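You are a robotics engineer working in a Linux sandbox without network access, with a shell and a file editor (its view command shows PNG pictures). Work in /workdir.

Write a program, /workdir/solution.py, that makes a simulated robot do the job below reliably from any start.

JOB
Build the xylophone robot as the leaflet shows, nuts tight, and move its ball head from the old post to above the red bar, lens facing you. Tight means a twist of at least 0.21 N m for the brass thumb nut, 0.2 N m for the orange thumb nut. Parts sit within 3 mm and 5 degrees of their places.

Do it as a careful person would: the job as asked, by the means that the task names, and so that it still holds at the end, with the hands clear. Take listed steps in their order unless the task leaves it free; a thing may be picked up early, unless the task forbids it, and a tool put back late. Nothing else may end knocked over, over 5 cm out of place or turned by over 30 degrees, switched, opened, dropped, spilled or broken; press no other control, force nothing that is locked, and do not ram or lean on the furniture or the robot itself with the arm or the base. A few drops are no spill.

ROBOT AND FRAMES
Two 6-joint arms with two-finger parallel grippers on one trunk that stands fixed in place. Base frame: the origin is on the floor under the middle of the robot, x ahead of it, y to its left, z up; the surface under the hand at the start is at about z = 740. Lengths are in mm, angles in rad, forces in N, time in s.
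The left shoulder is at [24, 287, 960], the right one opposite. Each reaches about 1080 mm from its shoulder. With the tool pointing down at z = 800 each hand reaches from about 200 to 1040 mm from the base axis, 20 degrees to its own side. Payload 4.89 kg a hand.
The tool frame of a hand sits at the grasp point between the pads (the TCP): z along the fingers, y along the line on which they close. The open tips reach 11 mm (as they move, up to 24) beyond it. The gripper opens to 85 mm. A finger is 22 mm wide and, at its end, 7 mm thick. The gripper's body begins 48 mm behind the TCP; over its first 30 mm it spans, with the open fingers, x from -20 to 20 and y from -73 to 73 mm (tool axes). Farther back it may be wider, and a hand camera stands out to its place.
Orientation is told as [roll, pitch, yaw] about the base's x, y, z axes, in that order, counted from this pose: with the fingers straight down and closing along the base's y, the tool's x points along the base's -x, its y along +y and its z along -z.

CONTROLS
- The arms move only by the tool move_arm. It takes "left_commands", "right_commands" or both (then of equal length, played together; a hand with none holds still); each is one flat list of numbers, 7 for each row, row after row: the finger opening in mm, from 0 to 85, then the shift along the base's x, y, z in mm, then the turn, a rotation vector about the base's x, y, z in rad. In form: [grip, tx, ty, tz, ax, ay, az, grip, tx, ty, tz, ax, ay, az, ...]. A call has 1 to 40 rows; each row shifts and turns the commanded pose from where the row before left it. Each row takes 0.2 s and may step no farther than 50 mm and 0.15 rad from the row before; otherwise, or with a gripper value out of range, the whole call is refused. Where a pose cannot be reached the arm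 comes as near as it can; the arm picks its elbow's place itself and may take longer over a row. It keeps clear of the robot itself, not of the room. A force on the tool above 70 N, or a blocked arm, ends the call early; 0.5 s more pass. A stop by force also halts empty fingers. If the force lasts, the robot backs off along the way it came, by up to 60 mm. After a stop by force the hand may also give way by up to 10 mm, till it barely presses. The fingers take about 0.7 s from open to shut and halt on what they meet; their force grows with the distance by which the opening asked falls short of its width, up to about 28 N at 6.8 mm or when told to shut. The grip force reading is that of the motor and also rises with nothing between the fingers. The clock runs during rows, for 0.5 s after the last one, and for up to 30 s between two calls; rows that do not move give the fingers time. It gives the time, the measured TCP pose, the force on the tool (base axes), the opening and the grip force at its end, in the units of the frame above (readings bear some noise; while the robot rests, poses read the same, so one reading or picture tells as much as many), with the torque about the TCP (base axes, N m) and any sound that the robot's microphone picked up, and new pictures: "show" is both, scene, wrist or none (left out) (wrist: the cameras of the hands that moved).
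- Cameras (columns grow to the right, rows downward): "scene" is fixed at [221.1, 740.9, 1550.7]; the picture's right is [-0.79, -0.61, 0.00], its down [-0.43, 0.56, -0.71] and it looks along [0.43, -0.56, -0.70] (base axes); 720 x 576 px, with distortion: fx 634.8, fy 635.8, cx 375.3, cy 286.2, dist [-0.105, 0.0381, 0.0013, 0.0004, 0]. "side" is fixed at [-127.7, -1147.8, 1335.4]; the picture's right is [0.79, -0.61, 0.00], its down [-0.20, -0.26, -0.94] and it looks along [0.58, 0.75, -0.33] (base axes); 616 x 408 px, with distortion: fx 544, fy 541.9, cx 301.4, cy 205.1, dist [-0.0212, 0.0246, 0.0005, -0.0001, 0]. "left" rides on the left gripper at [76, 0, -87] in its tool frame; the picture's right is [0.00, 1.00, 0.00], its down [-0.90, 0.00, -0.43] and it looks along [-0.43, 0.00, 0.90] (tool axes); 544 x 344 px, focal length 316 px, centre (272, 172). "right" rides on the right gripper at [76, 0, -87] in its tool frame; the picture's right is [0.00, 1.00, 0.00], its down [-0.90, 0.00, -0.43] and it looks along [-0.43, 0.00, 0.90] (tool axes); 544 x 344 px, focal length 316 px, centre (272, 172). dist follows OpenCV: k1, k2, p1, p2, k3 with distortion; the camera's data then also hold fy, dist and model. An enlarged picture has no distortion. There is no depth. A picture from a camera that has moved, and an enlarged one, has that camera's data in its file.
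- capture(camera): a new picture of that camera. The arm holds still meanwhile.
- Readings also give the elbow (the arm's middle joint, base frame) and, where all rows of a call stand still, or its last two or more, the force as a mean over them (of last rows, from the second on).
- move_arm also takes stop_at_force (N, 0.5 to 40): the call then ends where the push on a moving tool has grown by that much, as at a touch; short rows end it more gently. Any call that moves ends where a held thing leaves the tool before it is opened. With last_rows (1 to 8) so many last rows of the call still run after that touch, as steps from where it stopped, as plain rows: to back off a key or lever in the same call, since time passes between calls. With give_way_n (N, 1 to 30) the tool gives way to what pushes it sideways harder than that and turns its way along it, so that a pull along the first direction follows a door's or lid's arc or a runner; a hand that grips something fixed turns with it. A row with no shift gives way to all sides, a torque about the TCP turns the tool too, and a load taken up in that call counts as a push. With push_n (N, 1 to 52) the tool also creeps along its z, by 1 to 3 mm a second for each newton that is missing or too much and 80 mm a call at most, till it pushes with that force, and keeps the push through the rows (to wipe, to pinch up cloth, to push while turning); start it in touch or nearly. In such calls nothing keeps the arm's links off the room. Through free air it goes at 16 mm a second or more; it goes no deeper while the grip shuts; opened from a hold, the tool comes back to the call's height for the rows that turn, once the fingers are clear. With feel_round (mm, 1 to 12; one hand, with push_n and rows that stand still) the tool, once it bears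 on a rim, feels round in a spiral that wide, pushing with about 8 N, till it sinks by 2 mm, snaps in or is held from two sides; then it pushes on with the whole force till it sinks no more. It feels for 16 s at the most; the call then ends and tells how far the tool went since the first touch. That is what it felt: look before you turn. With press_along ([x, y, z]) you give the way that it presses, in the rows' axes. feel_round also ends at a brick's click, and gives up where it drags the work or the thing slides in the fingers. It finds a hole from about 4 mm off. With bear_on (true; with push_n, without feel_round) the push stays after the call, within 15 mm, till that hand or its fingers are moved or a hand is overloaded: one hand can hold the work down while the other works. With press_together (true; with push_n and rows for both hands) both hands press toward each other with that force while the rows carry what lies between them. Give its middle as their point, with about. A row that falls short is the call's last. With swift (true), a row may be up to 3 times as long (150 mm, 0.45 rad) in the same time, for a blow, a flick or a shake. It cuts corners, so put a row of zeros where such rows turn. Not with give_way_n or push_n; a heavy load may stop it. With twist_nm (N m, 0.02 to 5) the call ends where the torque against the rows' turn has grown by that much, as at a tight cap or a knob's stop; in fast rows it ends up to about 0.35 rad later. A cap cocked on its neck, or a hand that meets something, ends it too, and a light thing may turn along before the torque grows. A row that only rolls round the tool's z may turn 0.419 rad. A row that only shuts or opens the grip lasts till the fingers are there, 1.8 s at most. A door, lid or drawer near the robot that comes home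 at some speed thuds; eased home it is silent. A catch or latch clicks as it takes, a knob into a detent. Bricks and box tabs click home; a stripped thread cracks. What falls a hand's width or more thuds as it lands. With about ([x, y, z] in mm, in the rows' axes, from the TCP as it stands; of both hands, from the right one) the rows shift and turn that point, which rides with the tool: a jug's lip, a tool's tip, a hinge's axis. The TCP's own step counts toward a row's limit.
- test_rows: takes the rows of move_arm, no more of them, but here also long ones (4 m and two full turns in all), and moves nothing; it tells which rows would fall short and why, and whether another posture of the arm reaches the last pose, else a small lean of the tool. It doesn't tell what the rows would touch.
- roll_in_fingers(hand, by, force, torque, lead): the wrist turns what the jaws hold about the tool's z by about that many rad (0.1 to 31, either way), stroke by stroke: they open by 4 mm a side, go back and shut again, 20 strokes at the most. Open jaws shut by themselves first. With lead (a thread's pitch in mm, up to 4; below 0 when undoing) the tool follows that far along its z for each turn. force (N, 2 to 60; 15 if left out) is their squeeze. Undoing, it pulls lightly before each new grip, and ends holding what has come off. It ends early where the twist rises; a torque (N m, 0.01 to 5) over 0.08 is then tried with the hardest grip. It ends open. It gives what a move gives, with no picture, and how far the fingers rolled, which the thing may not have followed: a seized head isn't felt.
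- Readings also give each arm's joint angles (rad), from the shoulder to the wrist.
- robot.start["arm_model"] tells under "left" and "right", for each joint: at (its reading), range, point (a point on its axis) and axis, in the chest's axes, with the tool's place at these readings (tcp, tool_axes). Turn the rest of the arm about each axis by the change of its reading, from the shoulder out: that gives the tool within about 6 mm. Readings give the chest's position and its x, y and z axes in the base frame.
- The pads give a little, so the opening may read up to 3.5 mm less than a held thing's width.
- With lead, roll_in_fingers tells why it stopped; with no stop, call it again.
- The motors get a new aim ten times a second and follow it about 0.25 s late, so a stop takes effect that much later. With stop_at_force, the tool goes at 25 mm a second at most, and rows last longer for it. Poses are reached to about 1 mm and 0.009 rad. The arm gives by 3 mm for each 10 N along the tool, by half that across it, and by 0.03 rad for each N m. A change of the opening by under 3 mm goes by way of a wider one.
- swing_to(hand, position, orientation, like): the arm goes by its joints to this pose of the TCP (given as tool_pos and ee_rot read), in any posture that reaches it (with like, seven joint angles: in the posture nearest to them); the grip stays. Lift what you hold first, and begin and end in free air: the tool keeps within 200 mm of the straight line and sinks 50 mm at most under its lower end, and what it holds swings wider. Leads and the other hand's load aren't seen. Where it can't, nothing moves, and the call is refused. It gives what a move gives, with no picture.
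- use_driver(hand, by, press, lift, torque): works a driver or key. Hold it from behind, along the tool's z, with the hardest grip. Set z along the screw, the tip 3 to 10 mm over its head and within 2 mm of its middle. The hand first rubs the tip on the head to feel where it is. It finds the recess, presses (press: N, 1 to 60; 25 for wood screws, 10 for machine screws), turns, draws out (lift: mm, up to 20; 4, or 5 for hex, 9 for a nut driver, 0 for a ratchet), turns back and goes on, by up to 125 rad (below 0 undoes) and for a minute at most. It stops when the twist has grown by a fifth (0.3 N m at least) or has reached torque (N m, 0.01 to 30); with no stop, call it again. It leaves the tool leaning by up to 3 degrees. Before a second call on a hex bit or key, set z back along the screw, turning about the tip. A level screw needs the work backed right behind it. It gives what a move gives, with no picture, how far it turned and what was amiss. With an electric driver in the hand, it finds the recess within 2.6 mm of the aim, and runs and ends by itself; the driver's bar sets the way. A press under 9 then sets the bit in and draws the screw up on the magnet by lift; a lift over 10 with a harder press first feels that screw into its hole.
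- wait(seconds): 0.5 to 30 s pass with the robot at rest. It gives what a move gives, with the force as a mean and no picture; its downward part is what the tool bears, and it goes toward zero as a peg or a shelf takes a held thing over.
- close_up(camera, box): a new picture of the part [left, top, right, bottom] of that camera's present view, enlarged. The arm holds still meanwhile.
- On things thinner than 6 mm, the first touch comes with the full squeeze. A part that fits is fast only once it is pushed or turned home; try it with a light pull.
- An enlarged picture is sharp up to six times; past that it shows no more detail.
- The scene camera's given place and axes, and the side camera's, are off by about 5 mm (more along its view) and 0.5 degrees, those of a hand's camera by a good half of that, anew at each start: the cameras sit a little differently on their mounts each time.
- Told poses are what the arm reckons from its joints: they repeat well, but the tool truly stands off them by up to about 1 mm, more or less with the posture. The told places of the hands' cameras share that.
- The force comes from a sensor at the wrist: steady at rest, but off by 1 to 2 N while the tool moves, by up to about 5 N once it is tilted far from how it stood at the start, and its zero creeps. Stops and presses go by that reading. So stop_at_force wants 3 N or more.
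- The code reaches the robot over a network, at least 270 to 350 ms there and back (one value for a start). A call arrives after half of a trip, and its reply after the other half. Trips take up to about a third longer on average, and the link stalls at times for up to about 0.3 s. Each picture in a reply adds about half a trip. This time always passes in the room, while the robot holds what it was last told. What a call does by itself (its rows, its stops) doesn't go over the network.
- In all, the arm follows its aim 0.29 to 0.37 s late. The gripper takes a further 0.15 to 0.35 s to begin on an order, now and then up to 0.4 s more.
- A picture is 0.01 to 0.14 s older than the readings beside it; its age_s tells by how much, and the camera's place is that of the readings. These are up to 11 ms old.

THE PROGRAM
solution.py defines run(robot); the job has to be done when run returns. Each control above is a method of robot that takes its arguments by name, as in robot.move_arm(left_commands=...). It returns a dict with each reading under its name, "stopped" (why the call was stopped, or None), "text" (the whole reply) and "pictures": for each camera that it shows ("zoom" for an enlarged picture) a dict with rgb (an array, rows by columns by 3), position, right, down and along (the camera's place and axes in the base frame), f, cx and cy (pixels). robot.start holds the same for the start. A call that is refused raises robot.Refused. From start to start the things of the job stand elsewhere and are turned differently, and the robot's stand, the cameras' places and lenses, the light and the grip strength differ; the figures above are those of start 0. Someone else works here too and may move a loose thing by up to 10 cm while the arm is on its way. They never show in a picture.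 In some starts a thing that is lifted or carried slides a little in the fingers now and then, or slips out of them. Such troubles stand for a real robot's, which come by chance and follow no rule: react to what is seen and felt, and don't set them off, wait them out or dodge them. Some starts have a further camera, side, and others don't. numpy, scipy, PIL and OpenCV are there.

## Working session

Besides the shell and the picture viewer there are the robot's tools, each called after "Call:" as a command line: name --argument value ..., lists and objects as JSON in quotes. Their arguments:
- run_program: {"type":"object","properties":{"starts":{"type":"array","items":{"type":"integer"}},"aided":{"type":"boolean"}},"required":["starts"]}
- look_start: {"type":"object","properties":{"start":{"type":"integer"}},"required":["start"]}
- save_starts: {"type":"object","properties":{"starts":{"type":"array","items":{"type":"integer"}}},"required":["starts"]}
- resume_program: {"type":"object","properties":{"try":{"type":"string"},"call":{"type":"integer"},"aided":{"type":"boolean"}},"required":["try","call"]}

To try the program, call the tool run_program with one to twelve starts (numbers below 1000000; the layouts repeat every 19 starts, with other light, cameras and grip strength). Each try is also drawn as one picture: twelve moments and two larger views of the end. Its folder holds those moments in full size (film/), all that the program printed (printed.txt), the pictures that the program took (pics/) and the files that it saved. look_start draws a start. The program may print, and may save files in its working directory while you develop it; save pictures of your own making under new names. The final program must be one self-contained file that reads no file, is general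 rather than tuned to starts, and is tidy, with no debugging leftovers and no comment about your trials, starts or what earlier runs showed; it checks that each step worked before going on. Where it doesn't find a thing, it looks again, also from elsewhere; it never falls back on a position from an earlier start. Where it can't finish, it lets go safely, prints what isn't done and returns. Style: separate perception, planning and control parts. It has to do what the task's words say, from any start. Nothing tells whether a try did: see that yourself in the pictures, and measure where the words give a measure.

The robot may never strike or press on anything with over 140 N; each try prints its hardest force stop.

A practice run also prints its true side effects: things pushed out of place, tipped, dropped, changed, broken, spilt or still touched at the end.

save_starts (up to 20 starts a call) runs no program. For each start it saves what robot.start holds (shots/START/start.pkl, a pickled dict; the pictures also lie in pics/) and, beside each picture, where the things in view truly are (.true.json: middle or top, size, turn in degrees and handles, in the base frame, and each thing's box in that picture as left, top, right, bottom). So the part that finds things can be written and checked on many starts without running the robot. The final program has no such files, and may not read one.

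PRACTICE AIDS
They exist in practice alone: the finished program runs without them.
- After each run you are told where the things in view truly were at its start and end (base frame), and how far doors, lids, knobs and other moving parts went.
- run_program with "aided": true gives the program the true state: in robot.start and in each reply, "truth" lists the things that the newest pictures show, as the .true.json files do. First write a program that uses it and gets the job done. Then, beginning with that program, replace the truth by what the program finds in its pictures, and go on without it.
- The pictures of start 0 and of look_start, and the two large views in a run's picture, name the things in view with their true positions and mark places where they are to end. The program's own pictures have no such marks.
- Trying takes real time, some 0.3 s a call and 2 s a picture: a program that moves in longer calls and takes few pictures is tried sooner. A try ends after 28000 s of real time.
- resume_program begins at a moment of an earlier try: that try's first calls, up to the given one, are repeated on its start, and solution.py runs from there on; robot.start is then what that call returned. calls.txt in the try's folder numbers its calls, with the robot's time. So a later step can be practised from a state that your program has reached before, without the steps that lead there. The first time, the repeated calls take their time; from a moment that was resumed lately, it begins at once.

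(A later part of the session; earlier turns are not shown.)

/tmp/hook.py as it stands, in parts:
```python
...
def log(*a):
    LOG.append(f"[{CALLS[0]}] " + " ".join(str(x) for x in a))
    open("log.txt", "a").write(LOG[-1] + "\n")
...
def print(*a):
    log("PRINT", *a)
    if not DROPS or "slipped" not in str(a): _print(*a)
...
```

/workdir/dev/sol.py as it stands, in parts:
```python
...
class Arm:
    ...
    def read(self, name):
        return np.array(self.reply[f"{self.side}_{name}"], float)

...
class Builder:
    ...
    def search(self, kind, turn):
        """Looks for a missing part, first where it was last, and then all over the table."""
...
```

Call:
run_program --starts '[1026,1027,1028,1029,1030,1031,1032,1033,1034,1035]'

```text
start 1026: the program ran to its end; ended at 1079 s after 361 calls; force stops 0; side effects: none; picture: runs/044_start1026/film.png
truly, at the start (base frame, mm): neck column middle [796.0, -100.0, 767.0], turned 95.0 degrees; lower neck link middle [724.0, -340.0, 758.0], turned -100.0 degrees; upper neck link middle [468.0, -219.0, 758.0], turned 35.0 degrees; head collar middle [854.0, -477.0, 746.0], turned -106.0 degrees; ball head middle [740.0, -221.0, 832.0], turned 180.0 degrees; striker carriage middle [885.0, 444.0, 755.0], turned 137.0 degrees; striker solenoid middle [791.0, 102.0, 760.0], turned 140.0 degrees; striker mallet middle [647.0, 214.0, 757.0], turned -92.0 degrees; striker carriage middle [367.0, 315.0, 755.0], turned 115.0 degrees; striker solenoid middle [760.0, 174.0, 760.0], turned -57.0 degrees; striker mallet middle [649.0, 276.0, 757.0], turned -92.0 degrees; striker carriage middle [678.0, 402.0, 755.0], turned -73.0 degrees; striker solenoid middle [749.0, 269.0, 760.0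], turned 153.0 degrees; striker mallet middle [652.0, 338.0, 757.0], turned -92.0 degrees; brass thumb nut middle [627.0, -420.0, 747.0], turned -157.0 degrees; orange thumb nut middle [699.0, -509.0, 747.0], turned -49.0 degrees
truly, at the end (base frame, mm): neck column middle [736.0, -116.0, 807.0], turned 110.0 degrees; lower neck link middle [706.0, -146.0, 853.0], turned -135.0 degrees; upper neck link middle [646.0, -146.0, 865.0], turned 134.0 degrees; head collar middle [616.0, -116.0, 865.0], turned -76.0 degrees; ball head middle [615.0, -116.0, 897.0], turned -90.0 degrees; striker carriage middle [739.0, 49.0, 795.0], turned -90.0 degrees; striker solenoid middle [756.0, 115.0, 815.0], turned 120.0 degrees; striker mallet middle [676.0, -17.0, 801.0], turned -90.0 degrees; striker carriage middle [739.0, 115.0, 795.0], turned -90.0 degrees; striker solenoid middle [755.0, -17.0, 815.0], turned -8.0 degrees; striker mallet middle [676.0, 114.0, 801.0], turned -90.0 degrees; striker carriage middle [739.0, -17.0, 795.0], turned -90.0 degrees; striker solenoid middle [755.0, 50.0, 815.0], turned 151.0 degrees; striker mallet middle [676.0, 49.0, 801.0], turned -90.0 degrees; brass thumb nut middle [736.0, -116.0, 854.0], turned 143.0 degrees; orange thumb nut middle [676.0, -176.0, 866.0], turned -39.0 degrees
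the xylophone robot is built

start 1027: the program ran to its end; ended at 1054 s after 377 calls; force stops 0; side effects: none; picture: runs/044_start1027/film.png
truly, at the start (base frame, mm): neck column middle [631.0, -362.0, 767.0], turned 71.0 degrees; lower neck link middle [967.0, -272.0, 758.0], turned -139.0 degrees; upper neck link middle [684.0, -516.0, 758.0], turned -156.0 degrees; head collar middle [773.0, -291.0, 746.0], turned 120.0 degrees; ball head middle [790.0, -171.0, 832.0], turned 180.0 degrees; striker carriage middle [977.0, 382.0, 755.0], turned 110.0 degrees; striker solenoid middle [543.0, 194.0, 760.0], turned 18.0 degrees; striker mallet middle [656.0, 297.0, 757.0], turned -99.0 degrees; striker carriage middle [868.0, 373.0, 755.0], turned -172.0 degrees; striker solenoid middle [498.0, 305.0, 760.0], turned 140.0 degrees; striker mallet middle [665.0, 358.0, 757.0], turned -99.0 degrees; striker carriage middle [835.0, 491.0, 755.0], turned 102.0 degrees; striker solenoid middle [793.0, 239.0, 760.0], turned 131.0 degrees; striker mallet middle [674.0, 420.0, 757.0], turned -99.0 degrees; brass thumb nut middle [710.0, -262.0, 747.0], turned -131.0 degrees; orange thumb nut middle [632.0, -309.0, 747.0], turned -69.0 degrees
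truly, at the end (base frame, mm): neck column middle [786.0, -66.0, 807.0], turned 83.0 degrees; lower neck link middle [756.0, -96.0, 853.0], turned -136.0 degrees; upper neck link middle [696.0, -95.0, 865.0], turned 134.0 degrees; head collar middle [666.0, -65.0, 865.0], turned 134.0 degrees; ball head middle [665.0, -64.0, 897.0], turned -91.0 degrees; striker carriage middle [789.0, 165.0, 795.0], turned -90.0 degrees; striker solenoid middle [805.0, 99.0, 815.0], turned -73.0 degrees; striker mallet middle [726.0, 33.0, 801.0], turned -90.0 degrees; striker carriage middle [789.0, 33.0, 795.0], turned -90.0 degrees; striker solenoid middle [805.0, 165.0, 815.0], turned 155.0 degrees; striker mallet middle [726.0, 99.0, 801.0], turned -90.0 degrees; striker carriage middle [789.0, 99.0, 795.0], turned -90.0 degrees; striker solenoid middle [806.0, 33.0, 815.0], turned 150.0 degrees; striker mallet middle [726.0, 165.0, 801.0], turned -90.0 degrees; brass thumb nut middle [786.0, -66.0, 854.0], turned -171.0 degrees; orange thumb nut middle [725.0, -126.0, 866.0], turned -38.0 degrees
the solenoid slipped out of the fingers
the xylophone robot is built

start 1028: the program ran to its end; ended at 1062 s after 369 calls; force stops 0; side effects: none; picture: runs/044_start1028/film.png
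truly, at the start (base frame, mm): neck column middle [519.0, -222.0, 767.0], turned 153.0 degrees; lower neck link middle [482.0, 127.0, 758.0], turned 116.0 degrees; upper neck link middle [728.0, -388.0, 758.0], turned -159.0 degrees; head collar middle [925.0, -315.0, 746.0], turned 100.0 degrees; ball head middle [740.0, -71.0, 832.0], turned 180.0 degrees; striker carriage middle [867.0, 565.0, 755.0], turned 21.0 degrees; striker solenoid middle [681.0, 488.0, 760.0], turned -55.0 degrees; striker mallet middle [549.0, 373.0, 757.0], turned -109.0 degrees; striker carriage middle [744.0, 534.0, 755.0], turned -99.0 degrees; striker solenoid middle [803.0, 103.0, 760.0], turned 82.0 degrees; striker mallet middle [569.0, 432.0, 757.0], turned -109.0 degrees; striker carriage middle [452.0, 489.0, 755.0], turned 85.0 degrees; striker solenoid middle [779.0, 410.0, 760.0], turned 50.0 degrees; striker mallet middle [589.0, 490.0, 757.0], turned -109.0 degrees; brass thumb nut middle [751.0, -163.0, 747.0], turned 48.0 degrees; orange thumb nut middle [475.0, 0.0, 747.0], turned -177.0 degrees
truly, at the end (base frame, mm): neck column middle [735.0, 34.0, 807.0], turned 174.0 degrees; lower neck link middle [706.0, 4.0, 853.0], turned -136.0 degrees; upper neck link middle [646.0, 5.0, 865.0], turned 134.0 degrees; head collar middle [617.0, 35.0, 865.0], turned 117.0 degrees; ball head middle [615.0, 36.0, 897.0], turned -90.0 degrees; striker carriage middle [739.0, 199.0, 795.0], turned -90.0 degrees; striker solenoid middle [755.0, 265.0, 815.0], turned -58.0 degrees; striker mallet middle [676.0, 264.0, 801.0], turned -90.0 degrees; striker carriage middle [739.0, 133.0, 795.0], turned -90.0 degrees; striker solenoid middle [755.0, 200.0, 815.0], turned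 95.0 degrees; striker mallet middle [675.0, 132.0, 801.0], turned -90.0 degrees; striker carriage middle [739.0, 265.0, 795.0], turned -90.0 degrees; striker solenoid middle [755.0, 134.0, 815.0], turned 24.0 degrees; striker mallet middle [676.0, 199.0, 801.0], turned -90.0 degrees; brass thumb nut middle [736.0, 34.0, 854.0], turned 66.0 degrees; orange thumb nut middle [675.0, -25.0, 866.0], turned 139.0 degrees
the xylophone robot is built

start 1029: the program ran to its end; ended at 1179 s after 391 calls; force stops 1, the hardest at 82 N; side effects: none; picture: runs/044_start1029/film.png
truly, at the start (base frame, mm): neck column middle [943.0, -438.0, 767.0], turned 147.0 degrees; lower neck link middle [399.0, -143.0, 758.0], turned -57.0 degrees; upper neck link middle [669.0, -522.0, 758.0], turned -83.0 degrees; head collar middle [815.0, -183.0, 746.0], turned 88.0 degrees; ball head middle [740.0, -221.0, 832.0], turned 180.0 degrees; striker carriage middle [602.0, 410.0, 755.0], turned 136.0 degrees; striker solenoid middle [812.0, -47.0, 760.0], turned -76.0 degrees; striker mallet middle [576.0, 190.0, 757.0], turned -99.0 degrees; striker carriage middle [686.0, 436.0, 755.0], turned -160.0 degrees; striker solenoid middle [839.0, 400.0, 760.0], turned 141.0 degrees; striker mallet middle [587.0, 251.0, 757.0], turned -99.0 degrees; striker carriage middle [872.0, 264.0, 755.0], turned 129.0 degrees; striker solenoid middle [724.0, 262.0, 760.0], turned -105.0 degrees; striker mallet middle [597.0, 313.0, 757.0], turned -99.0 degrees; brass thumb nut middle [577.0, -530.0, 747.0], turned 37.0 degrees; orange thumb nut middle [846.0, -336.0, 747.0], turned -77.0 degrees
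truly, at the end (base frame, mm): neck column middle [736.0, -116.0, 807.0], turned 162.0 degrees; lower neck link middle [706.0, -146.0, 853.0], turned -135.0 degrees; upper neck link middle [646.0, -146.0, 865.0], turned 134.0 degrees; head collar middle [616.0, -116.0, 865.0], turned -122.0 degrees; ball head middle [615.0, -115.0, 897.0], turned -91.0 degrees; striker carriage middle [739.0, 48.0, 795.0], turned -90.0 degrees; striker solenoid middle [755.0, 115.0, 815.0], turned 136.0 degrees; striker mallet middle [676.0, 115.0, 801.0], turned -90.0 degrees; striker carriage middle [739.0, -18.0, 795.0], turned -90.0 degrees; striker solenoid middle [755.0, 49.0, 815.0], turned 126.0 degrees; striker mallet middle [676.0, -18.0, 801.0], turned -91.0 degrees; striker carriage middle [739.0, 115.0, 795.0], turned -90.0 degrees; striker solenoid middle [755.0, -17.0, 815.0], turned -117.0 degrees; striker mallet middle [676.0, 48.0, 801.0], turned -91.0 degrees; brass thumb nut middle [736.0, -116.0, 854.0], turned 21.0 degrees; orange thumb nut middle [676.0, -176.0, 866.0], turned -62.0 degrees
the solenoid slipped out of the fingers
the arm was stopped on its way (stopped in row 22 (right hand): the force on the tool passed its limit at 82 N (the readings are from after the stop); the commanded pose is now the measured one)
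the xylophone robot is built

start 1030: the program ran to its end; ended at 1025 s after 350 calls; force stops 0; side effects: none; picture: runs/044_start1030/film.png
truly, at the start (base frame, mm): neck column middle [784.0, -261.0, 767.0], turned 136.0 degrees; lower neck link middle [728.0, -381.0, 758.0], turned 0.0 degrees; upper neck link middle [759.0, -324.0, 758.0], turned -175.0 degrees; head collar middle [902.0, -396.0, 746.0], turned -12.0 degrees; ball head middle [790.0, -171.0, 832.0], turned 180.0 degrees; striker carriage middle [846.0, 224.0, 755.0], turned -174.0 degrees; striker solenoid middle [838.0, 153.0, 760.0], turned 87.0 degrees; striker mallet middle [580.0, 235.0, 757.0], turned -78.0 degrees; striker carriage middle [855.0, 347.0, 755.0], turned -88.0 degrees; striker solenoid middle [591.0, 433.0, 760.0], turned -129.0 degrees; striker mallet middle [568.0, 296.0, 757.0], turned -78.0 degrees; striker carriage middle [753.0, 385.0, 755.0], turned -174.0 degrees; striker solenoid middle [701.0, 434.0, 760.0], turned 40.0 degrees; striker mallet middle [555.0, 357.0, 757.0], turned -78.0 degrees; brass thumb nut middle [1001.0, -371.0, 747.0], turned 163.0 degrees; orange thumb nut middle [497.0, -245.0, 747.0], turned 77.0 degrees
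truly, at the end (base frame, mm): neck column middle [786.0, -66.0, 807.0], turned 121.0 degrees; lower neck link middle [756.0, -96.0, 853.0], turned -136.0 degrees; upper neck link middle [696.0, -96.0, 865.0], turned 134.0 degrees; head collar middle [666.0, -66.0, 865.0], turned 4.0 degrees; ball head middle [665.0, -65.0, 897.0], turned -90.0 degrees; striker carriage middle [789.0, 165.0, 795.0], turned -90.0 degrees; striker solenoid middle [806.0, 165.0, 815.0], turned 86.0 degrees; striker mallet middle [726.0, 165.0, 801.0], turned -90.0 degrees; striker carriage middle [789.0, 33.0, 795.0], turned -90.0 degrees; striker solenoid middle [805.0, 33.0, 815.0], turned -145.0 degrees; striker mallet middle [726.0, 99.0, 801.0], turned -91.0 degrees; striker carriage middle [789.0, 99.0, 795.0], turned -90.0 degrees; striker solenoid middle [806.0, 99.0, 815.0], turned 41.0 degrees; striker mallet middle [726.0, 33.0, 801.0], turned -90.0 degrees; brass thumb nut middle [786.0, -66.0, 854.0], turned 163.0 degrees; orange thumb nut middle [726.0, -126.0, 866.0], turned 108.0 degrees
the xylophone robot is built

start 1031: the program ran to its end; ended at 1015 s after 350 calls; force stops 0; side effects: none; picture: runs/044_start1031/film.png
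truly, at the start (base frame, mm): neck column middle [844.0, 43.0, 767.0], turned -79.0 degrees; lower neck link middle [767.0, -231.0, 758.0], turned -38.0 degrees; upper neck link middle [780.0, -375.0, 758.0], turned -132.0 degrees; head collar middle [674.0, -321.0, 746.0], turned -109.0 degrees; ball head middle [790.0, -121.0, 832.0], turned 180.0 degrees; striker carriage middle [921.0, 318.0, 755.0], turned 85.0 degrees; striker solenoid middle [506.0, 58.0, 760.0], turned -30.0 degrees; striker mallet middle [611.0, 301.0, 757.0], turned -97.0 degrees; striker carriage middle [909.0, 408.0, 755.0], turned -96.0 degrees; striker solenoid middle [590.0, 223.0, 760.0], turned -14.0 degrees; striker mallet middle [619.0, 363.0, 757.0], turned -97.0 degrees; striker carriage middle [756.0, 533.0, 755.0], turned -21.0 degrees; striker solenoid middle [763.0, 288.0, 760.0], turned -151.0 degrees; striker mallet middle [626.0, 424.0, 757.0], turned -97.0 degrees; brass thumb nut middle [855.0, -158.0, 747.0], turned 106.0 degrees; orange thumb nut middle [621.0, -354.0, 747.0], turned 164.0 degrees
truly, at the end (base frame, mm): neck column middle [786.0, -17.0, 807.0], turned -94.0 degrees; lower neck link middle [756.0, -46.0, 853.0], turned -136.0 degrees; upper neck link middle [696.0, -45.0, 865.0], turned 134.0 degrees; head collar middle [667.0, -14.0, 865.0], turned -123.0 degrees; ball head middle [666.0, -15.0, 897.0], turned -90.0 degrees; striker carriage middle [789.0, 215.0, 795.0], turned -90.0 degrees; striker solenoid middle [806.0, 215.0, 815.0], turned -32.0 degrees; striker mallet middle [726.0, 83.0, 801.0], turned -91.0 degrees; striker carriage middle [789.0, 83.0, 795.0], turned -90.0 degrees; striker solenoid middle [806.0, 149.0, 815.0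], turned -4.0 degrees; striker mallet middle [726.0, 215.0, 801.0], turned -91.0 degrees; striker carriage middle [789.0, 149.0, 795.0], turned -90.0 degrees; striker solenoid middle [805.0, 83.0, 815.0], turned -86.0 degrees; striker mallet middle [726.0, 149.0, 801.0], turned -91.0 degrees; brass thumb nut middle [786.0, -16.0, 854.0], turned -30.0 degrees; orange thumb nut middle [725.0, -75.0, 866.0], turned -168.0 degrees
the xylophone robot is built

start 1032: the program ran to its end; ended at 1067 s after 405 calls; force stops 0; side effects: none; picture: runs/044_start1032/film.png
truly, at the start (base frame, mm): neck column middle [841.0, 46.0, 767.0], turned 29.0 degrees; lower neck link middle [867.0, -192.0, 758.0], turned -175.0 degrees; upper neck link middle [549.0, -254.0, 758.0], turned 99.0 degrees; head collar middle [946.0, -381.0, 746.0], turned -169.0 degrees; ball head middle [790.0, -71.0, 832.0], turned 180.0 degrees; striker carriage middle [466.0, 207.0, 755.0], turned -70.0 degrees; striker solenoid middle [556.0, 274.0, 760.0], turned 23.0 degrees; striker mallet middle [656.0, 343.0, 757.0], turned -92.0 degrees; striker carriage middle [764.0, 388.0, 755.0], turned -9.0 degrees; striker solenoid middle [947.0, 447.0, 760.0], turned 167.0 degrees; striker mallet middle [658.0, 405.0, 757.0], turned -92.0 degrees; striker carriage middle [471.0, 410.0, 755.0], turned 95.0 degrees; striker solenoid middle [460.0, 334.0, 760.0], turned -151.0 degrees; striker mallet middle [661.0, 467.0, 757.0], turned -92.0 degrees; brass thumb nut middle [666.0, -157.0, 747.0], turned 167.0 degrees; orange thumb nut middle [731.0, -365.0, 747.0], turned -112.0 degrees
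truly, at the end (base frame, mm): neck column middle [785.0, 33.0, 807.0], turned 8.0 degrees; lower neck link middle [756.0, 4.0, 853.0], turned -136.0 degrees; upper neck link middle [696.0, 5.0, 865.0], turned 134.0 degrees; head collar middle [667.0, 35.0, 865.0], turned -141.0 degrees; ball head middle [665.0, 36.0, 897.0], turned -90.0 degrees; striker carriage middle [789.0, 199.0, 795.0], turned -90.0 degrees; striker solenoid middle [805.0, 133.0, 815.0], turned 6.0 degrees; striker mallet middle [726.0, 132.0, 801.0], turned -90.0 degrees; striker carriage middle [789.0, 133.0, 795.0], turned -90.0 degrees; striker solenoid middle [805.0, 199.0, 815.0], turned 175.0 degrees; striker mallet middle [726.0, 264.0, 801.0], turned -91.0 degrees; striker carriage middle [789.0, 264.0, 795.0], turned -90.0 degrees; striker solenoid middle [805.0, 265.0, 815.0], turned -150.0 degrees; striker mallet middle [726.0, 199.0, 801.0], turned -91.0 degrees; brass thumb nut middle [786.0, 34.0, 854.0], turned 109.0 degrees; orange thumb nut middle [725.0, -26.0, 866.0], turned -84.0 degrees
the xylophone robot is built

start 1033: the program ran to its end; ended at 2399 s after 879 calls; force stops 0; side effects: none; picture: runs/044_start1033/film.png
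truly, at the start (base frame, mm): neck column middle [735.0, -435.0, 767.0], turned -78.0 degrees; lower neck link middle [406.0, -51.0, 758.0], turned 168.0 degrees; upper neck link middle [573.0, -317.0, 758.0], turned 88.0 degrees; head collar middle [704.0, -222.0, 746.0], turned 161.0 degrees; ball head middle [740.0, -171.0, 832.0], turned 180.0 degrees; striker carriage middle [486.0, 461.0, 755.0], turned -140.0 degrees; striker solenoid middle [409.0, 67.0, 760.0], turned -83.0 degrees; striker mallet middle [526.0, 262.0, 757.0], turned -85.0 degrees; striker carriage middle [761.0, 358.0, 755.0], turned -67.0 degrees; striker solenoid middle [751.0, 303.0, 760.0], turned 81.0 degrees; striker mallet middle [520.0, 324.0, 757.0], turned -85.0 degrees; striker carriage middle [379.0, 241.0, 755.0], turned -25.0 degrees; striker solenoid middle [799.0, 71.0, 760.0], turned -153.0 degrees; striker mallet middle [514.0, 385.0, 757.0], turned -85.0 degrees; brass thumb nut middle [843.0, -204.0, 747.0], turned 84.0 degrees; orange thumb nut middle [374.0, -114.0, 747.0], turned 145.0 degrees
truly, at the end (base frame, mm): neck column middle [736.0, -67.0, 807.0], turned -63.0 degrees; lower neck link middle [706.0, -96.0, 853.0], turned -136.0 degrees; upper neck link middle [648.0, -94.0, 865.0], turned 131.0 degrees; head collar middle [619.0, -62.0, 865.0], turned 81.0 degrees; ball head middle [740.0, -171.0, 832.0], turned 180.0 degrees; striker carriage middle [739.0, 99.0, 795.0], turned -90.0 degrees; striker solenoid middle [755.0, 164.0, 815.0], turned -69.0 degrees; striker mallet middle [676.0, 33.0, 801.0], turned -91.0 degrees; striker carriage middle [739.0, 33.0, 795.0], turned -90.0 degrees; striker solenoid middle [755.0, 33.0, 815.0], turned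 64.0 degrees; striker mallet middle [676.0, 99.0, 801.0], turned -90.0 degrees; striker carriage middle [739.0, 165.0, 795.0], turned -90.0 degrees; striker solenoid middle [756.0, 100.0, 815.0], turned -166.0 degrees; striker mallet middle [676.0, 165.0, 801.0], turned -91.0 degrees; brass thumb nut middle [736.0, -66.0, 854.0], turned 27.0 degrees; orange thumb nut middle [676.0, -126.0, 866.0], turned 107.0 degrees
the collar is not seen in its place
no collar is seen that the hands can take
no collar is seen that the hands can take
no collar is seen that the hands can take
no collar is seen that the hands can take
no collar is seen that the hands can take
no collar is seen that the hands can take
there is no place to look from
there is no place to look from
there is no place to look from
no collar is seen that the hands can take
no collar is seen that the hands can take
giving up on the collar
not done: collar, head

start 1034: the program ran to its end; ended at 1014 s after 340 calls; force stops 0; side effects: none; picture: runs/044_start1034/film.png
truly, at the start (base frame, mm): neck column middle [582.0, -221.0, 767.0], turned 166.0 degrees; lower neck link middle [886.0, -543.0, 758.0], turned -33.0 degrees; upper neck link middle [715.0, -449.0, 758.0], turned -176.0 degrees; head collar middle [665.0, -390.0, 746.0], turned -76.0 degrees; ball head middle [790.0, -271.0, 832.0], turned 180.0 degrees; striker carriage middle [742.0, 341.0, 755.0], turned 4.0 degrees; striker solenoid middle [505.0, 72.0, 760.0], turned -49.0 degrees; striker mallet middle [677.0, 135.0, 757.0], turned -93.0 degrees; striker carriage middle [872.0, 391.0, 755.0], turned 17.0 degrees; striker solenoid middle [797.0, 386.0, 760.0], turned -23.0 degrees; striker mallet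 middle [680.0, 197.0, 757.0], turned -93.0 degrees; striker carriage middle [902.0, 196.0, 755.0], turned 81.0 degrees; striker solenoid middle [594.0, 308.0, 760.0], turned -64.0 degrees; striker mallet middle [683.0, 259.0, 757.0], turned -93.0 degrees; brass thumb nut middle [640.0, -548.0, 747.0], turned -93.0 degrees; orange thumb nut middle [457.0, -214.0, 747.0], turned 114.0 degrees
truly, at the end (base frame, mm): neck column middle [786.0, -166.0, 807.0], turned 166.0 degrees; lower neck link middle [756.0, -196.0, 853.0], turned -136.0 degrees; upper neck link middle [696.0, -195.0, 865.0], turned 134.0 degrees; head collar middle [667.0, -165.0, 865.0], turned -76.0 degrees; ball head middle [665.0, -164.0, 897.0], turned -90.0 degrees; striker carriage middle [789.0, -68.0, 795.0], turned -90.0 degrees; striker solenoid middle [806.0, -68.0, 815.0], turned -35.0 degrees; striker mallet middle [726.0, -68.0, 801.0], turned -91.0 degrees; striker carriage middle [789.0, -1.0, 795.0], turned -90.0 degrees; striker solenoid middle [806.0, 65.0, 815.0], turned -24.0 degrees; striker mallet middle [726.0, 64.0, 801.0], turned -90.0 degrees; striker carriage middle [789.0, 65.0, 795.0], turned -90.0 degrees; striker solenoid middle [805.0, -2.0, 815.0], turned -79.0 degrees; striker mallet middle [726.0, -2.0, 801.0], turned -90.0 degrees; brass thumb nut middle [786.0, -166.0, 854.0], turned -169.0 degrees; orange thumb nut middle [725.0, -226.0, 866.0], turned 130.0 degrees
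the xylophone robot is built

start 1035: the program ran to its end; ended at 1077 s after 379 calls; force stops 0; side effects: none; picture: runs/044_start1035/film.png
truly, at the start (base frame, mm): neck column middle [627.0, -405.0, 767.0], turned -9.0 degrees; lower neck link middle [808.0, -296.0, 758.0], turned 79.0 degrees; upper neck link middle [705.0, -331.0, 758.0], turned -89.0 degrees; head collar middle [868.0, -183.0, 746.0], turned -36.0 degrees; ball head middle [790.0, -171.0, 832.0], turned 180.0 degrees; striker carriage middle [812.0, 271.0, 755.0], turned 9.0 degrees; striker solenoid middle [869.0, 46.0, 760.0], turned 115.0 degrees; striker mallet middle [637.0, 278.0, 757.0], turned -109.0 degrees; striker carriage middle [1014.0, 371.0, 755.0], turned 108.0 degrees; striker solenoid middle [779.0, 396.0, 760.0], turned 79.0 degrees; striker mallet middle [658.0, 336.0, 757.0], turned -109.0 degrees; striker carriage middle [494.0, 143.0, 755.0], turned -129.0 degrees; striker solenoid middle [775.0, 359.0, 760.0], turned -99.0 degrees; striker mallet middle [678.0, 395.0, 757.0], turned -109.0 degrees; brass thumb nut middle [848.0, -392.0, 747.0], turned -33.0 degrees; orange thumb nut middle [871.0, -314.0, 747.0], turned -31.0 degrees
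truly, at the end (base frame, mm): neck column middle [786.0, -66.0, 807.0], turned 6.0 degrees; lower neck link middle [756.0, -96.0, 853.0], turned -136.0 degrees; upper neck link middle [696.0, -95.0, 865.0], turned 134.0 degrees; head collar middle [666.0, -65.0, 865.0], turned 26.0 degrees; ball head middle [665.0, -65.0, 897.0], turned -90.0 degrees; striker carriage middle [789.0, 99.0, 795.0], turned -90.0 degrees; striker solenoid middle [806.0, 165.0, 815.0], turned 138.0 degrees; striker mallet middle [726.0, 33.0, 801.0], turned -91.0 degrees; striker carriage middle [789.0, 165.0, 795.0], turned -90.0 degrees; striker solenoid middle [806.0, 99.0, 815.0], turned 82.0 degrees; striker mallet middle [726.0, 99.0, 801.0], turned -90.0 degrees; striker carriage middle [789.0, 33.0, 795.0], turned -90.0 degrees; striker solenoid middle [805.0, 34.0, 815.0], turned -53.0 degrees; striker mallet middle [726.0, 165.0, 801.0], turned -91.0 degrees; brass thumb nut middle [786.0, -66.0, 854.0], turned -82.0 degrees; orange thumb nut middle [725.0, -126.0, 866.0], turned -123.0 degrees
the orange nut slipped out of the fingers
the xylophone robot is built
```

```bash
cd /workdir; L=runs/044_start1033/log.txt; n=$(grep -n "STEP upper link" $L | cut -d: -f1); tail -n +$n $L | cut -c1-215 | head -52; echo; grep -B14 -A10 "82 N" runs/044_start1029/log.txt | cut -c1-215 | head -40
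```

```text
[293] STEP upper link cpu 69 t 722.8
[295]  take right upper link [-165.77 -292.42    0.  ] rpy[ 0.    0.   87.95] sure 0.73 cost 1.8 w 28 open 42 lean 0.00
[297]    move_arm right {'stop_at_force': 5} t 731.4 pos [571.5, -353.9, 766.9] F [0.5, -0.5, 1.0] w 41.6 stop: None heard: None
[299]   held [-5.53  0.   26.93] rpy[180.    -0.17   0.16] w 28.1
[301]    remeasure lower link [-0.44  0.35  0.  ] rpy[ 0.    0.   -0.36]
[302]    fit_in_hand upper link sup 0.98 seen 339 d [-0.29 -0.21  1.08] [0.05 0.7  0.03]
[302]  insert goal [-59.81 -59.56 106.1 ] rpy[  0.   0. 135.] base [ 675.09 -125.64  846.18]
[304]    move_arm right {'stop_at_force': 4} t 744.3 pos [671.6, -121.6, 874.3] F [-0.2, -0.5, 1.6] w 28.1 stop: stopped in row 8 (right hand): the force on the tool changed by as much as was asked; the commanded po
[305]    fit_in_hand upper link sup 0.97 seen 331 d [-0.02  0.03 -0.01] [-0.04  0.06 -0.02]
[305]   inserted True off [ 0.16 -0.13  0.19] rpy[-0.1  -0.18 -0.01] F [-0.2 -0.5  1.6]
[309]    fit_in_place upper link sup 0.93 seen 391 d [-0.07  0.08  0.21] rpy[ 0.    0.   -0.46]
[309] STEP orange nut cpu 71 t 749.1
[312]  take left orange nut [-362.54  -47.      0.  ] rpy[ 0.    0.   -0.54] sure 0.83 cost 1.9 w 25.5 open 39 lean 0.00
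[314]    move_arm left {'stop_at_force': 5} t 764.2 pos [373.3, -113.6, 766.3] F [0.4, -0.4, 0.6] w 38.9 stop: None heard: None
[316]   held [ 0.3   0.   27.86] rpy[-179.89    0.11 -179.94] w 25.6
[318]    register [-0.65 -0.4   0.15]
[318]    remeasure lower link [-0.54  0.43  0.  ] rpy[ 0.    0.   -0.45]
[319]    fit_in_hand orange nut sup 0.96 seen 163 d [-0.01  0.08 -0.64] [ 0.18 -0.6  -0.  ]
[319]  insert goal [-59.78 -59.45 118.1 ] rpy[  0.   0. -15.] base [ 675.49 -125.69  856.6 ]
[321]    move_arm left {'stop_at_force': 4} t 776.9 pos [676.7, -126.4, 896.6] F [-0.3, 0.3, -0.1] w 25.2 stop: stopped in row 3 (left hand): the force on the tool changed by as much as was asked; the commanded pose
[322]    move_arm left {'push_n': 9, 'give_way_n': 1.5} t 779.5 pos [676.9, -126.3, 890.8] F [2.6, 0.5, 11.5] w 24.5 stop: None heard: None
[323]    move_arm left {'push_n': 9, 'give_way_n': 1.5} t 782.0 pos [677.0, -126.3, 890.8] F [0.0, 0.8, 8.2] w 24.5 stop: None heard: None
[325]    fit_in_hand orange nut sup 0.93 seen 118 d [ 1.32  0.07 -0.96] [ 0.15 -0.91  0.01]
[325]   inserted True off [-0.84  0.25  7.89] rpy[ 0.07 -0.02 -0.62] F [ 0.9 -0.5  4.9]
[326]    roll_in_fingers left {'hand': 'left', 'by': 31, 'lead': 1.0, 'torque': 0.3} t 849.3 pos [674.7, -126.0, 885.8] F [0.4, -0.3, 0.6] w 37.3 stop: None heard: None
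[326]    ROLL [0.04, 0.07, -0.02] {'time': 849.3, 'fingers rolled': 18.675, 'strokes': 7}
[327]    roll_in_fingers left {'hand': 'left', 'by': 31, 'lead': 1.0, 'torque': 0.3} t 914.3 pos [675.8, -126.3, 883.3] F [-0.5, 0.7, 1.2] w 36.0 stop: None heard: None
[327]    ROLL [-0.1, -0.06, -0.03] {'time': 914.3, 'fingers rolled': 15.708, 'strokes': 6}
[328]    roll_in_fingers left {'hand': 'left', 'by': 31, 'lead': 1.0, 'torque': 0.3} t 950.0 pos [675.7, -126.1, 883.0] F [-0.5, -0.2, 0.5] w 36.0 stop: the twist at the wrist rose to the torque asked for heard: Non
[328]    ROLL [0.03, -0.07, -0.03] {'time': 950.0, 'fingers rolled': 3.526, 'strokes': 4}
[329]    roll_in_fingers left {'hand': 'left', 'by': 1, 'lead': 1.0, 'torque': 0.4} t 962.8 pos [675.7, -126.1, 882.8] F [-0.2, -0.7, 0.5] w 37.3 stop: the twist at the wrist rose to the torque asked for heard: None
[329]    ROLL [0.09, -0.02, -0.03] {'time': 962.8, 'fingers rolled': 0.0, 'strokes': 2}
[332]    fit_in_place orange nut sup 0.95 seen 161 d [-0.59  0.54  2.1 ] rpy[ 0.  0. -0.]
[336]    fit_in_place orange nut sup 0.97 seen 340 d [-0.23  0.31  0.79] rpy[ 0.  0. -0.]
[336] STEP collar cpu 73 t 968.5
[339]  take right collar [ -31.11 -155.86    0.  ] rpy[ 0.   0.  -0.6] sure 0.83 cost 2.9 w 28 open 42 lean 0.15
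[341]    move_arm right {'stop_at_force': 5} t 999.1 pos [705.0, -223.2, 768.0] F [-0.1, -0.5, 1.5] w 42.5 stop: None heard: None
[343]   held [ 2.92  0.   28.4 ] rpy[171.52  -0.01 -90.07] w 25.9
[345]    remeasure upper link [ 0.11 -0.36  0.  ] rpy[ 0.    0.   -0.46]
[346]    fit_in_hand collar sup 0.95 seen 143 d [-0.6  -0.17 -0.44] [ 0.2   0.03 -0.02]
[346]  insert goal [-119.34    0.81  118.1 ] rpy[  0.   0. -75.] base [615.29 -65.   857.93]
[348]    move_arm right {'stop_at_force': 4} t 1011.9 pos [615.0, -65.9, 912.0] F [-0.1, -0.8, 2.0] w 25.9 stop: stopped in row 3 (right hand): the force on the tool changed by as much as was asked; the commanded po
[349]    move_arm right {'push_n': 9, 'give_way_n': 1.5} t 1014.4 pos [614.8, -66.1, 911.8] F [1.0, -1.7, 8.8] w 25.9 stop: None heard: None
[351]    move_arm right {'push_n': 9, 'feel_round': 3} t 1022.4 pos [617.0, -62.7, 886.8] F [0.0, -0.5, 2.4] w 25.9 stop: stopped in row 8 (right hand): it sank and bears again, or is held from two sides; the comman
[353]    move_arm right {'push_n': 9, 'give_way_n': 1.5} t 1026.1 pos [617.1, -62.8, 886.5] F [-0.6, -0.4, 7.3] w 25.9 stop: None heard: None
[355]    fit_in_hand collar sup 0.88 seen 117 d [ 0.02 -0.05 -0.16] [ 0.15  0.13 -0.01]
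[355]   inserted True off [-2.17  3.61  1.12] rpy[ 0.07  0.21 -0.36] F [0.  0.  3.9]
[359]    fit_in_place collar sup 0.92 seen 175 d [-2.29  2.39  3.79] rpy[ 0.  0. -0.]
[363]    fit_in_place collar sup 0.41 seen 369 d [-1.61 -1.07 10.47] rpy[ 0.  0. -0.]
[367]    fit_in_place collar sup 0.47 seen 539 d [-0.87  1.34  5.36] rpy[ 0.  0. -0.]
[367] PRINT the collar is not seen in its place
[367]  search ('collar', 0.4) [-119.34    0.81  124.1 ]

[127]    spot solenoid 2 117480 cpu 3 0.58 [65. 38.  9.] up [1. 0. 0.]
[133]    spot solenoid 13 154 cpu 2 0.60 [65. 38.  9.] up [1. 0. 0.] | 0.26 [59. 57. 22.] up [ 0.5  0.  -0.9]
[136]  take left solenoid [101.96 516.32   0.  ] rpy[ 0.   0.  -0.2] sure 0.79 cost 2.3 w 18 open 32 lean 0.00
[138]    move_arm left {'stop_at_force': 5} t 308.3 pos [838.4, 399.9, 784.9] F [-0.1, 0.0, 0.1] w 32.0 stop: None heard: None
[140]   held [-0.57  0.   45.09] rpy[180.     0.11 179.82] w 17.9
[142]    remeasure carriage 2 [ 0.11 -0.7   0.  ] rpy[0.   0.   0.07]
[143]    fit_in_hand solenoid sup 0.89 seen 219 d [-0.83 -0.31  1.01] [0.03 0.66 0.01]
[143]  insert goal [ 18.81 164.32  54.8 ] rpy[  0.   0. -15.] base [754.57  48.06 794.43]
[145]    move_arm left {'stop_at_force': 4} t 321.5 pos [752.7, 48.8, 839.9] F [-0.9, 0.0, 1.9] w 17.9 stop: None heard: None
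[146]    fit_in_hand solenoid sup 0.86 seen 161 d [-0.2  -0.01  0.35] [0.04 0.16 0.02]
[146]   inserted True off [ 0.09 -0.24 -1.09] rpy[-0.18  0.3   0.04] F [-0.9  0.   1.9]
[150]    fit_in_place solenoid sup 0.92 seen 198 d [-0.17 -0.37 -0.08] rpy[ 0.  0. -0.]
[150] STEP solenoid 3 cpu 58 t 326.0
[150]    plan regrasp right cost 87.7 lean 0.00 -> [  30.25 -240.      8.85] rpy[  0. -90.   0.] cpu 6
[152]    move_arm right {} t 343.8 pos [723.3, -130.5, 846.9] F [-2.3, -4.6, 2.3] w 26.4 stop: stopped in row 22 (right hand): the force on the tool passed its limit at 82 N (the readings are from after the stop); t
[152] PRINT the arm was stopped on its way (stopped in row 22 (right hand): the force on the tool passed its limit at 82 N (the readings are from after the stop); the commanded pose is now the measured one)
[152]    plan regrasp right cost 87.2 lean 0.00 -> [  30.25 -240.      8.85] rpy[  0. -90.   0.] cpu 8
[154]    plan regrasp right cost 86.0 lean 0.15 -> [  30.25 -240.      8.85] rpy[  0. -90.   0.] cpu 6
[154]  take right solenoid [72.14 57.02  8.85] rpy[ 71.23 -90.     0.  ] sure 0.58 cost 11.3 w 18 open 25 lean 0.15
[156]    move_arm right {'stop_at_force': 5} t 365.3 pos [802.6, -75.4, 766.4] F [0.7, -0.1, 0.1] w 25.3 stop: None heard: None
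[158]   held [-19.5    0.    16.06] rpy[ 1.52 81.75  1.58] w 17.6
[158]  set_down [  30.25 -240.      8.85] rpy[  0. -90.   0.]
[160]    fit_in_hand solenoid sup 0.87 seen 212 d [-0.94 -0.54  1.32] [ 0.04 -0.55 -0.17]
[162]    move_arm right {'stop_at_force': 3} t 379.4 pos [749.7, -355.2, 766.9] F [0.0, 0.3, 0.3] w 17.6 stop: stopped in row 7 (right hand): the force on the tool changed by as much as was asked; the commanded pose
[164]    plan regrasp right cost 12.3 lean 0.60 -> [  10. -240.    0.] rpy[   0.    0. -135.] cpu 2
[166]    plan regrasp right cost 12.0 lean 0.60 -> [  10. -240.    0.] rpy[   0.    0. -135.] cpu 2
--
[283]   inserted True off [-0.49  0.17  1.3 ] rpy[-0.04  0.99 -0.08] F [-0.9 -0.2  3.8]
[286]    register [0.32 0.47 0.19]
[287]    fit_in_place lower link sup 0.90 seen 491 d [-0.17  0.29  0.84] rpy[ 0.    0.   -0.04]
[287] STEP brass nut cpu 99 t 630.0
[290]  take right brass nut [-159.74 -413.35    0.  ] rpy[0.   0.   0.08] sure 0.82 cost 1.5 w 29 open 43 lean 0.00
[292]    move_arm right {'stop_at_force': 5} t 645.1 pos [577.7, -531.3, 766.6] F [0.2, 0.3, -0.3] w 43.2 stop: None heard: None
[294]   held [-0.17  0.   27.23] rpy[ 179.89    0.11 -179.99] w 29.6
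[297]    fit_in_hand brass nut sup 0.95 seen 179 d [ 0.19 -0.54  0.3 ] [-0.   -0.11  0.02]
[297]  insert goal [  0.    0.  106.1] rpy[ 0.  0. 15.] base [ 735.85 -116.49  845.68]
[299]    move_arm right {'stop_at_force': 4} t 659.9 pos [736.3, -116.8, 881.0] F [-0.3, 0.0, 0.2] w 29.6 stop: stopped in row 5 (right hand): the force on the tool changed by as much as was asked; the commanded pos
[300]    move_arm right {'push_n': 9, 'give_way_n': 1.5} t 662.5 pos [736.2, -116.8, 880.9] F [1.4, -1.1, 7.4] w 29.6 stop: None heard: None
[302]    fit_in_hand brass nut sup 0.95 seen 179 d [-0.25  0.01  0.26] [0.07 0.   0.02]
[302]   inserted True off [ 0.44 -0.17  7.52] rpy[ 0.1  -0.22  0.18] F [ 2.3 -0.8  4.2]
```

```bash
cd /workdir; for d in runs/040_start* runs/044_start*; do echo -n "${d:5} "; python3 - $d <<'EOF'
import sys,re
L=open(sys.argv[1]+'/log.txt').read().split('\n')
out=[];step=''
for l in L:
    m=re.search(r'STEP (\w+ ?\w*) cpu',l)
    if m: step=m.group(1)
    if 'remeasure' in l and 'link' in l: out.append(step[:3]+':'+l.split('remeasure ')[1][:1]+' '+re.sub(r'\s+',' ',re.search(r'\[\s*(\S+\s+\S+)\s+\S+\s*\] rpy\[.*?(\S+)\s*\]$',l.split('link')[1]).expand(r'\1 y\2')))
    if 'fit_in_place upper' in l: out.append('U'+l.split()[-1].strip(']'))
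    if "'by': 1," in l: out.append('top:'+('ok' if 'twist' in l.split('stop:')[1] else 'SLIP'))
print(' | '.join(out))
EOF
done
```

```text
040_start1003 top:ok | upp:l -0.25 0.43 y-0.57 | U-0.82 | ora:l -0.9 0.49 y-0.59 | top:ok | col:u 0.34 -0.34 y-1.34 | hea:u 0.4 -0.23 y-1.58
040_start1010 top:ok | upp:l -0.43 0.35 y-0.22 | U-0.25 | ora:l -0.71 0.44 y-0.29 | top:ok | col:u -0.35 -0.65 y-0.67 | hea:u -0.59 -0.45 y-0.66
040_start1011 top:ok | upp:l 0.02 0.22 y-0.21 | U-0.47 | ora:l -0.63 0.36 y-0.15 | top:ok | col:u 0.05 -0.52 y-1.05 | hea:u -0.17 -0.35 y-1.31
040_start1012 top:ok | upp:l -0.11 0.42 y-0.57 | U-0.53 | ora:l -0.72 0.46 y-0.29 | top:ok | col:u 0.01 -0.29 y-1.07 | hea:u -0.33 -0.25 y-1.32
040_start1013 top:ok | upp:l -0.55 0.26 y-0.49 | U-0.85 | ora:l -0.72 0.26 y-0.52 | top:ok | col:u 0.39 -0.35 y-1.47 | hea:u 0.29 -0.3 y-1.39
040_start1014 top:ok | upp:l -0.47 0.4 y-0.28 | U-0.35 | ora:l -0.54 0.53 y-0.22 | top:ok | col:u -0.6 -0.52 y-0.91 | hea:u -0.56 -0.33 y-1.07
040_start1022 top:ok | upp:l -0.4 0.41 y-0.78 | U-0.97 | ora:l -0.79 0.44 y-0.75 | top:ok | col:u 0.66 -0.43 y-1.55 | hea:u 0.63 -0.31 y-1.5
040_start1041 top:SLIP | upp:l -0.52 0.23 y-0.57 | U-0.93 | ora:l -0.73 0.3 y-0.67 | top:ok | col:u 0.17 0.03 y-1.47 | hea:u 0.17 0.03 y-1.47
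044_start1026 top:ok | upp:l -0.53 0.42 y-0.08 | U-0.28 | ora:l -0.75 0.38 y-0.19 | top:SLIP | col:u -0.52 -0.49 y-0.85 | hea:u -0.59 -0.38 y-0.97
044_start1027 top:SLIP | upp:l 0.11 0.47 y-0.78 | U-0.63 | ora:l -0.67 0.55 y-0.36 | top:ok | col:u -0.04 -0.77 y-1.29 | hea:u -0.37 -0.63 y-1.55
044_start1028 top:SLIP | upp:l -0.24 0.41 y-0.62 | U-0.75 | ora:l -0.52 0.53 y-0.7 | top:SLIP | col:u 0.15 -0.51 y-1.34 | hea:u 0.11 -0.37 y-1.51
044_start1029 top:ok | upp:l -0.27 0.44 y-0.13 | U-0.31 | ora:l -0.7 0.63 y-0.19 | top:ok | col:u -0.66 -0.63 y-0.91 | hea:u -0.69 -0.52 y-1.14
044_start1030 top:ok | upp:l 0.03 0.39 y-0.33 | U-0.45 | ora:l -0.81 0.44 y-0.61 | top:ok | col:u 0.08 -0.54 y-0.97 | hea:u 0.02 -0.4 y-1.05
044_start1031 top:ok | upp:l 0.19 0.33 y-0.96 | U-0.95 | ora:l -0.54 0.41 y-0.57 | top:ok | col:u 0.52 -0.52 y-1.32 | hea:u 0.27 -0.34 y-1.36
044_start1032 top:ok | upp:l -0.7 0.3 y-0.29 | U-0.77 | ora:l -0.87 0.28 y-0.6 | top:ok | col:u 0.33 -0.61 y-1.2 | hea:u 0.14 -0.39 y-1.29
044_start1033 top:SLIP | upp:l -0.44 0.35 y-0.36 | U-0.46 | ora:l -0.54 0.43 y-0.45 | top:ok | col:u 0.11 -0.36 y-0.46
044_start1034 top:ok | upp:l -0.44 0.39 y-0.52 | U-0.71 | ora:l -0.8 0.51 y-0.63 | top:ok | col:u -0.09 -0.61 y-1.05 | hea:u -0.13 -0.44 y-1.32
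044_start1035 top:ok | upp:l -0.49 0.29 y-0.45 | U-0.68 | ora:l -0.76 0.33 y-0.3 | top:ok | col:u -0. -0.56 y-1.14 | hea:u -0.15 -0.37 y-1.28
```

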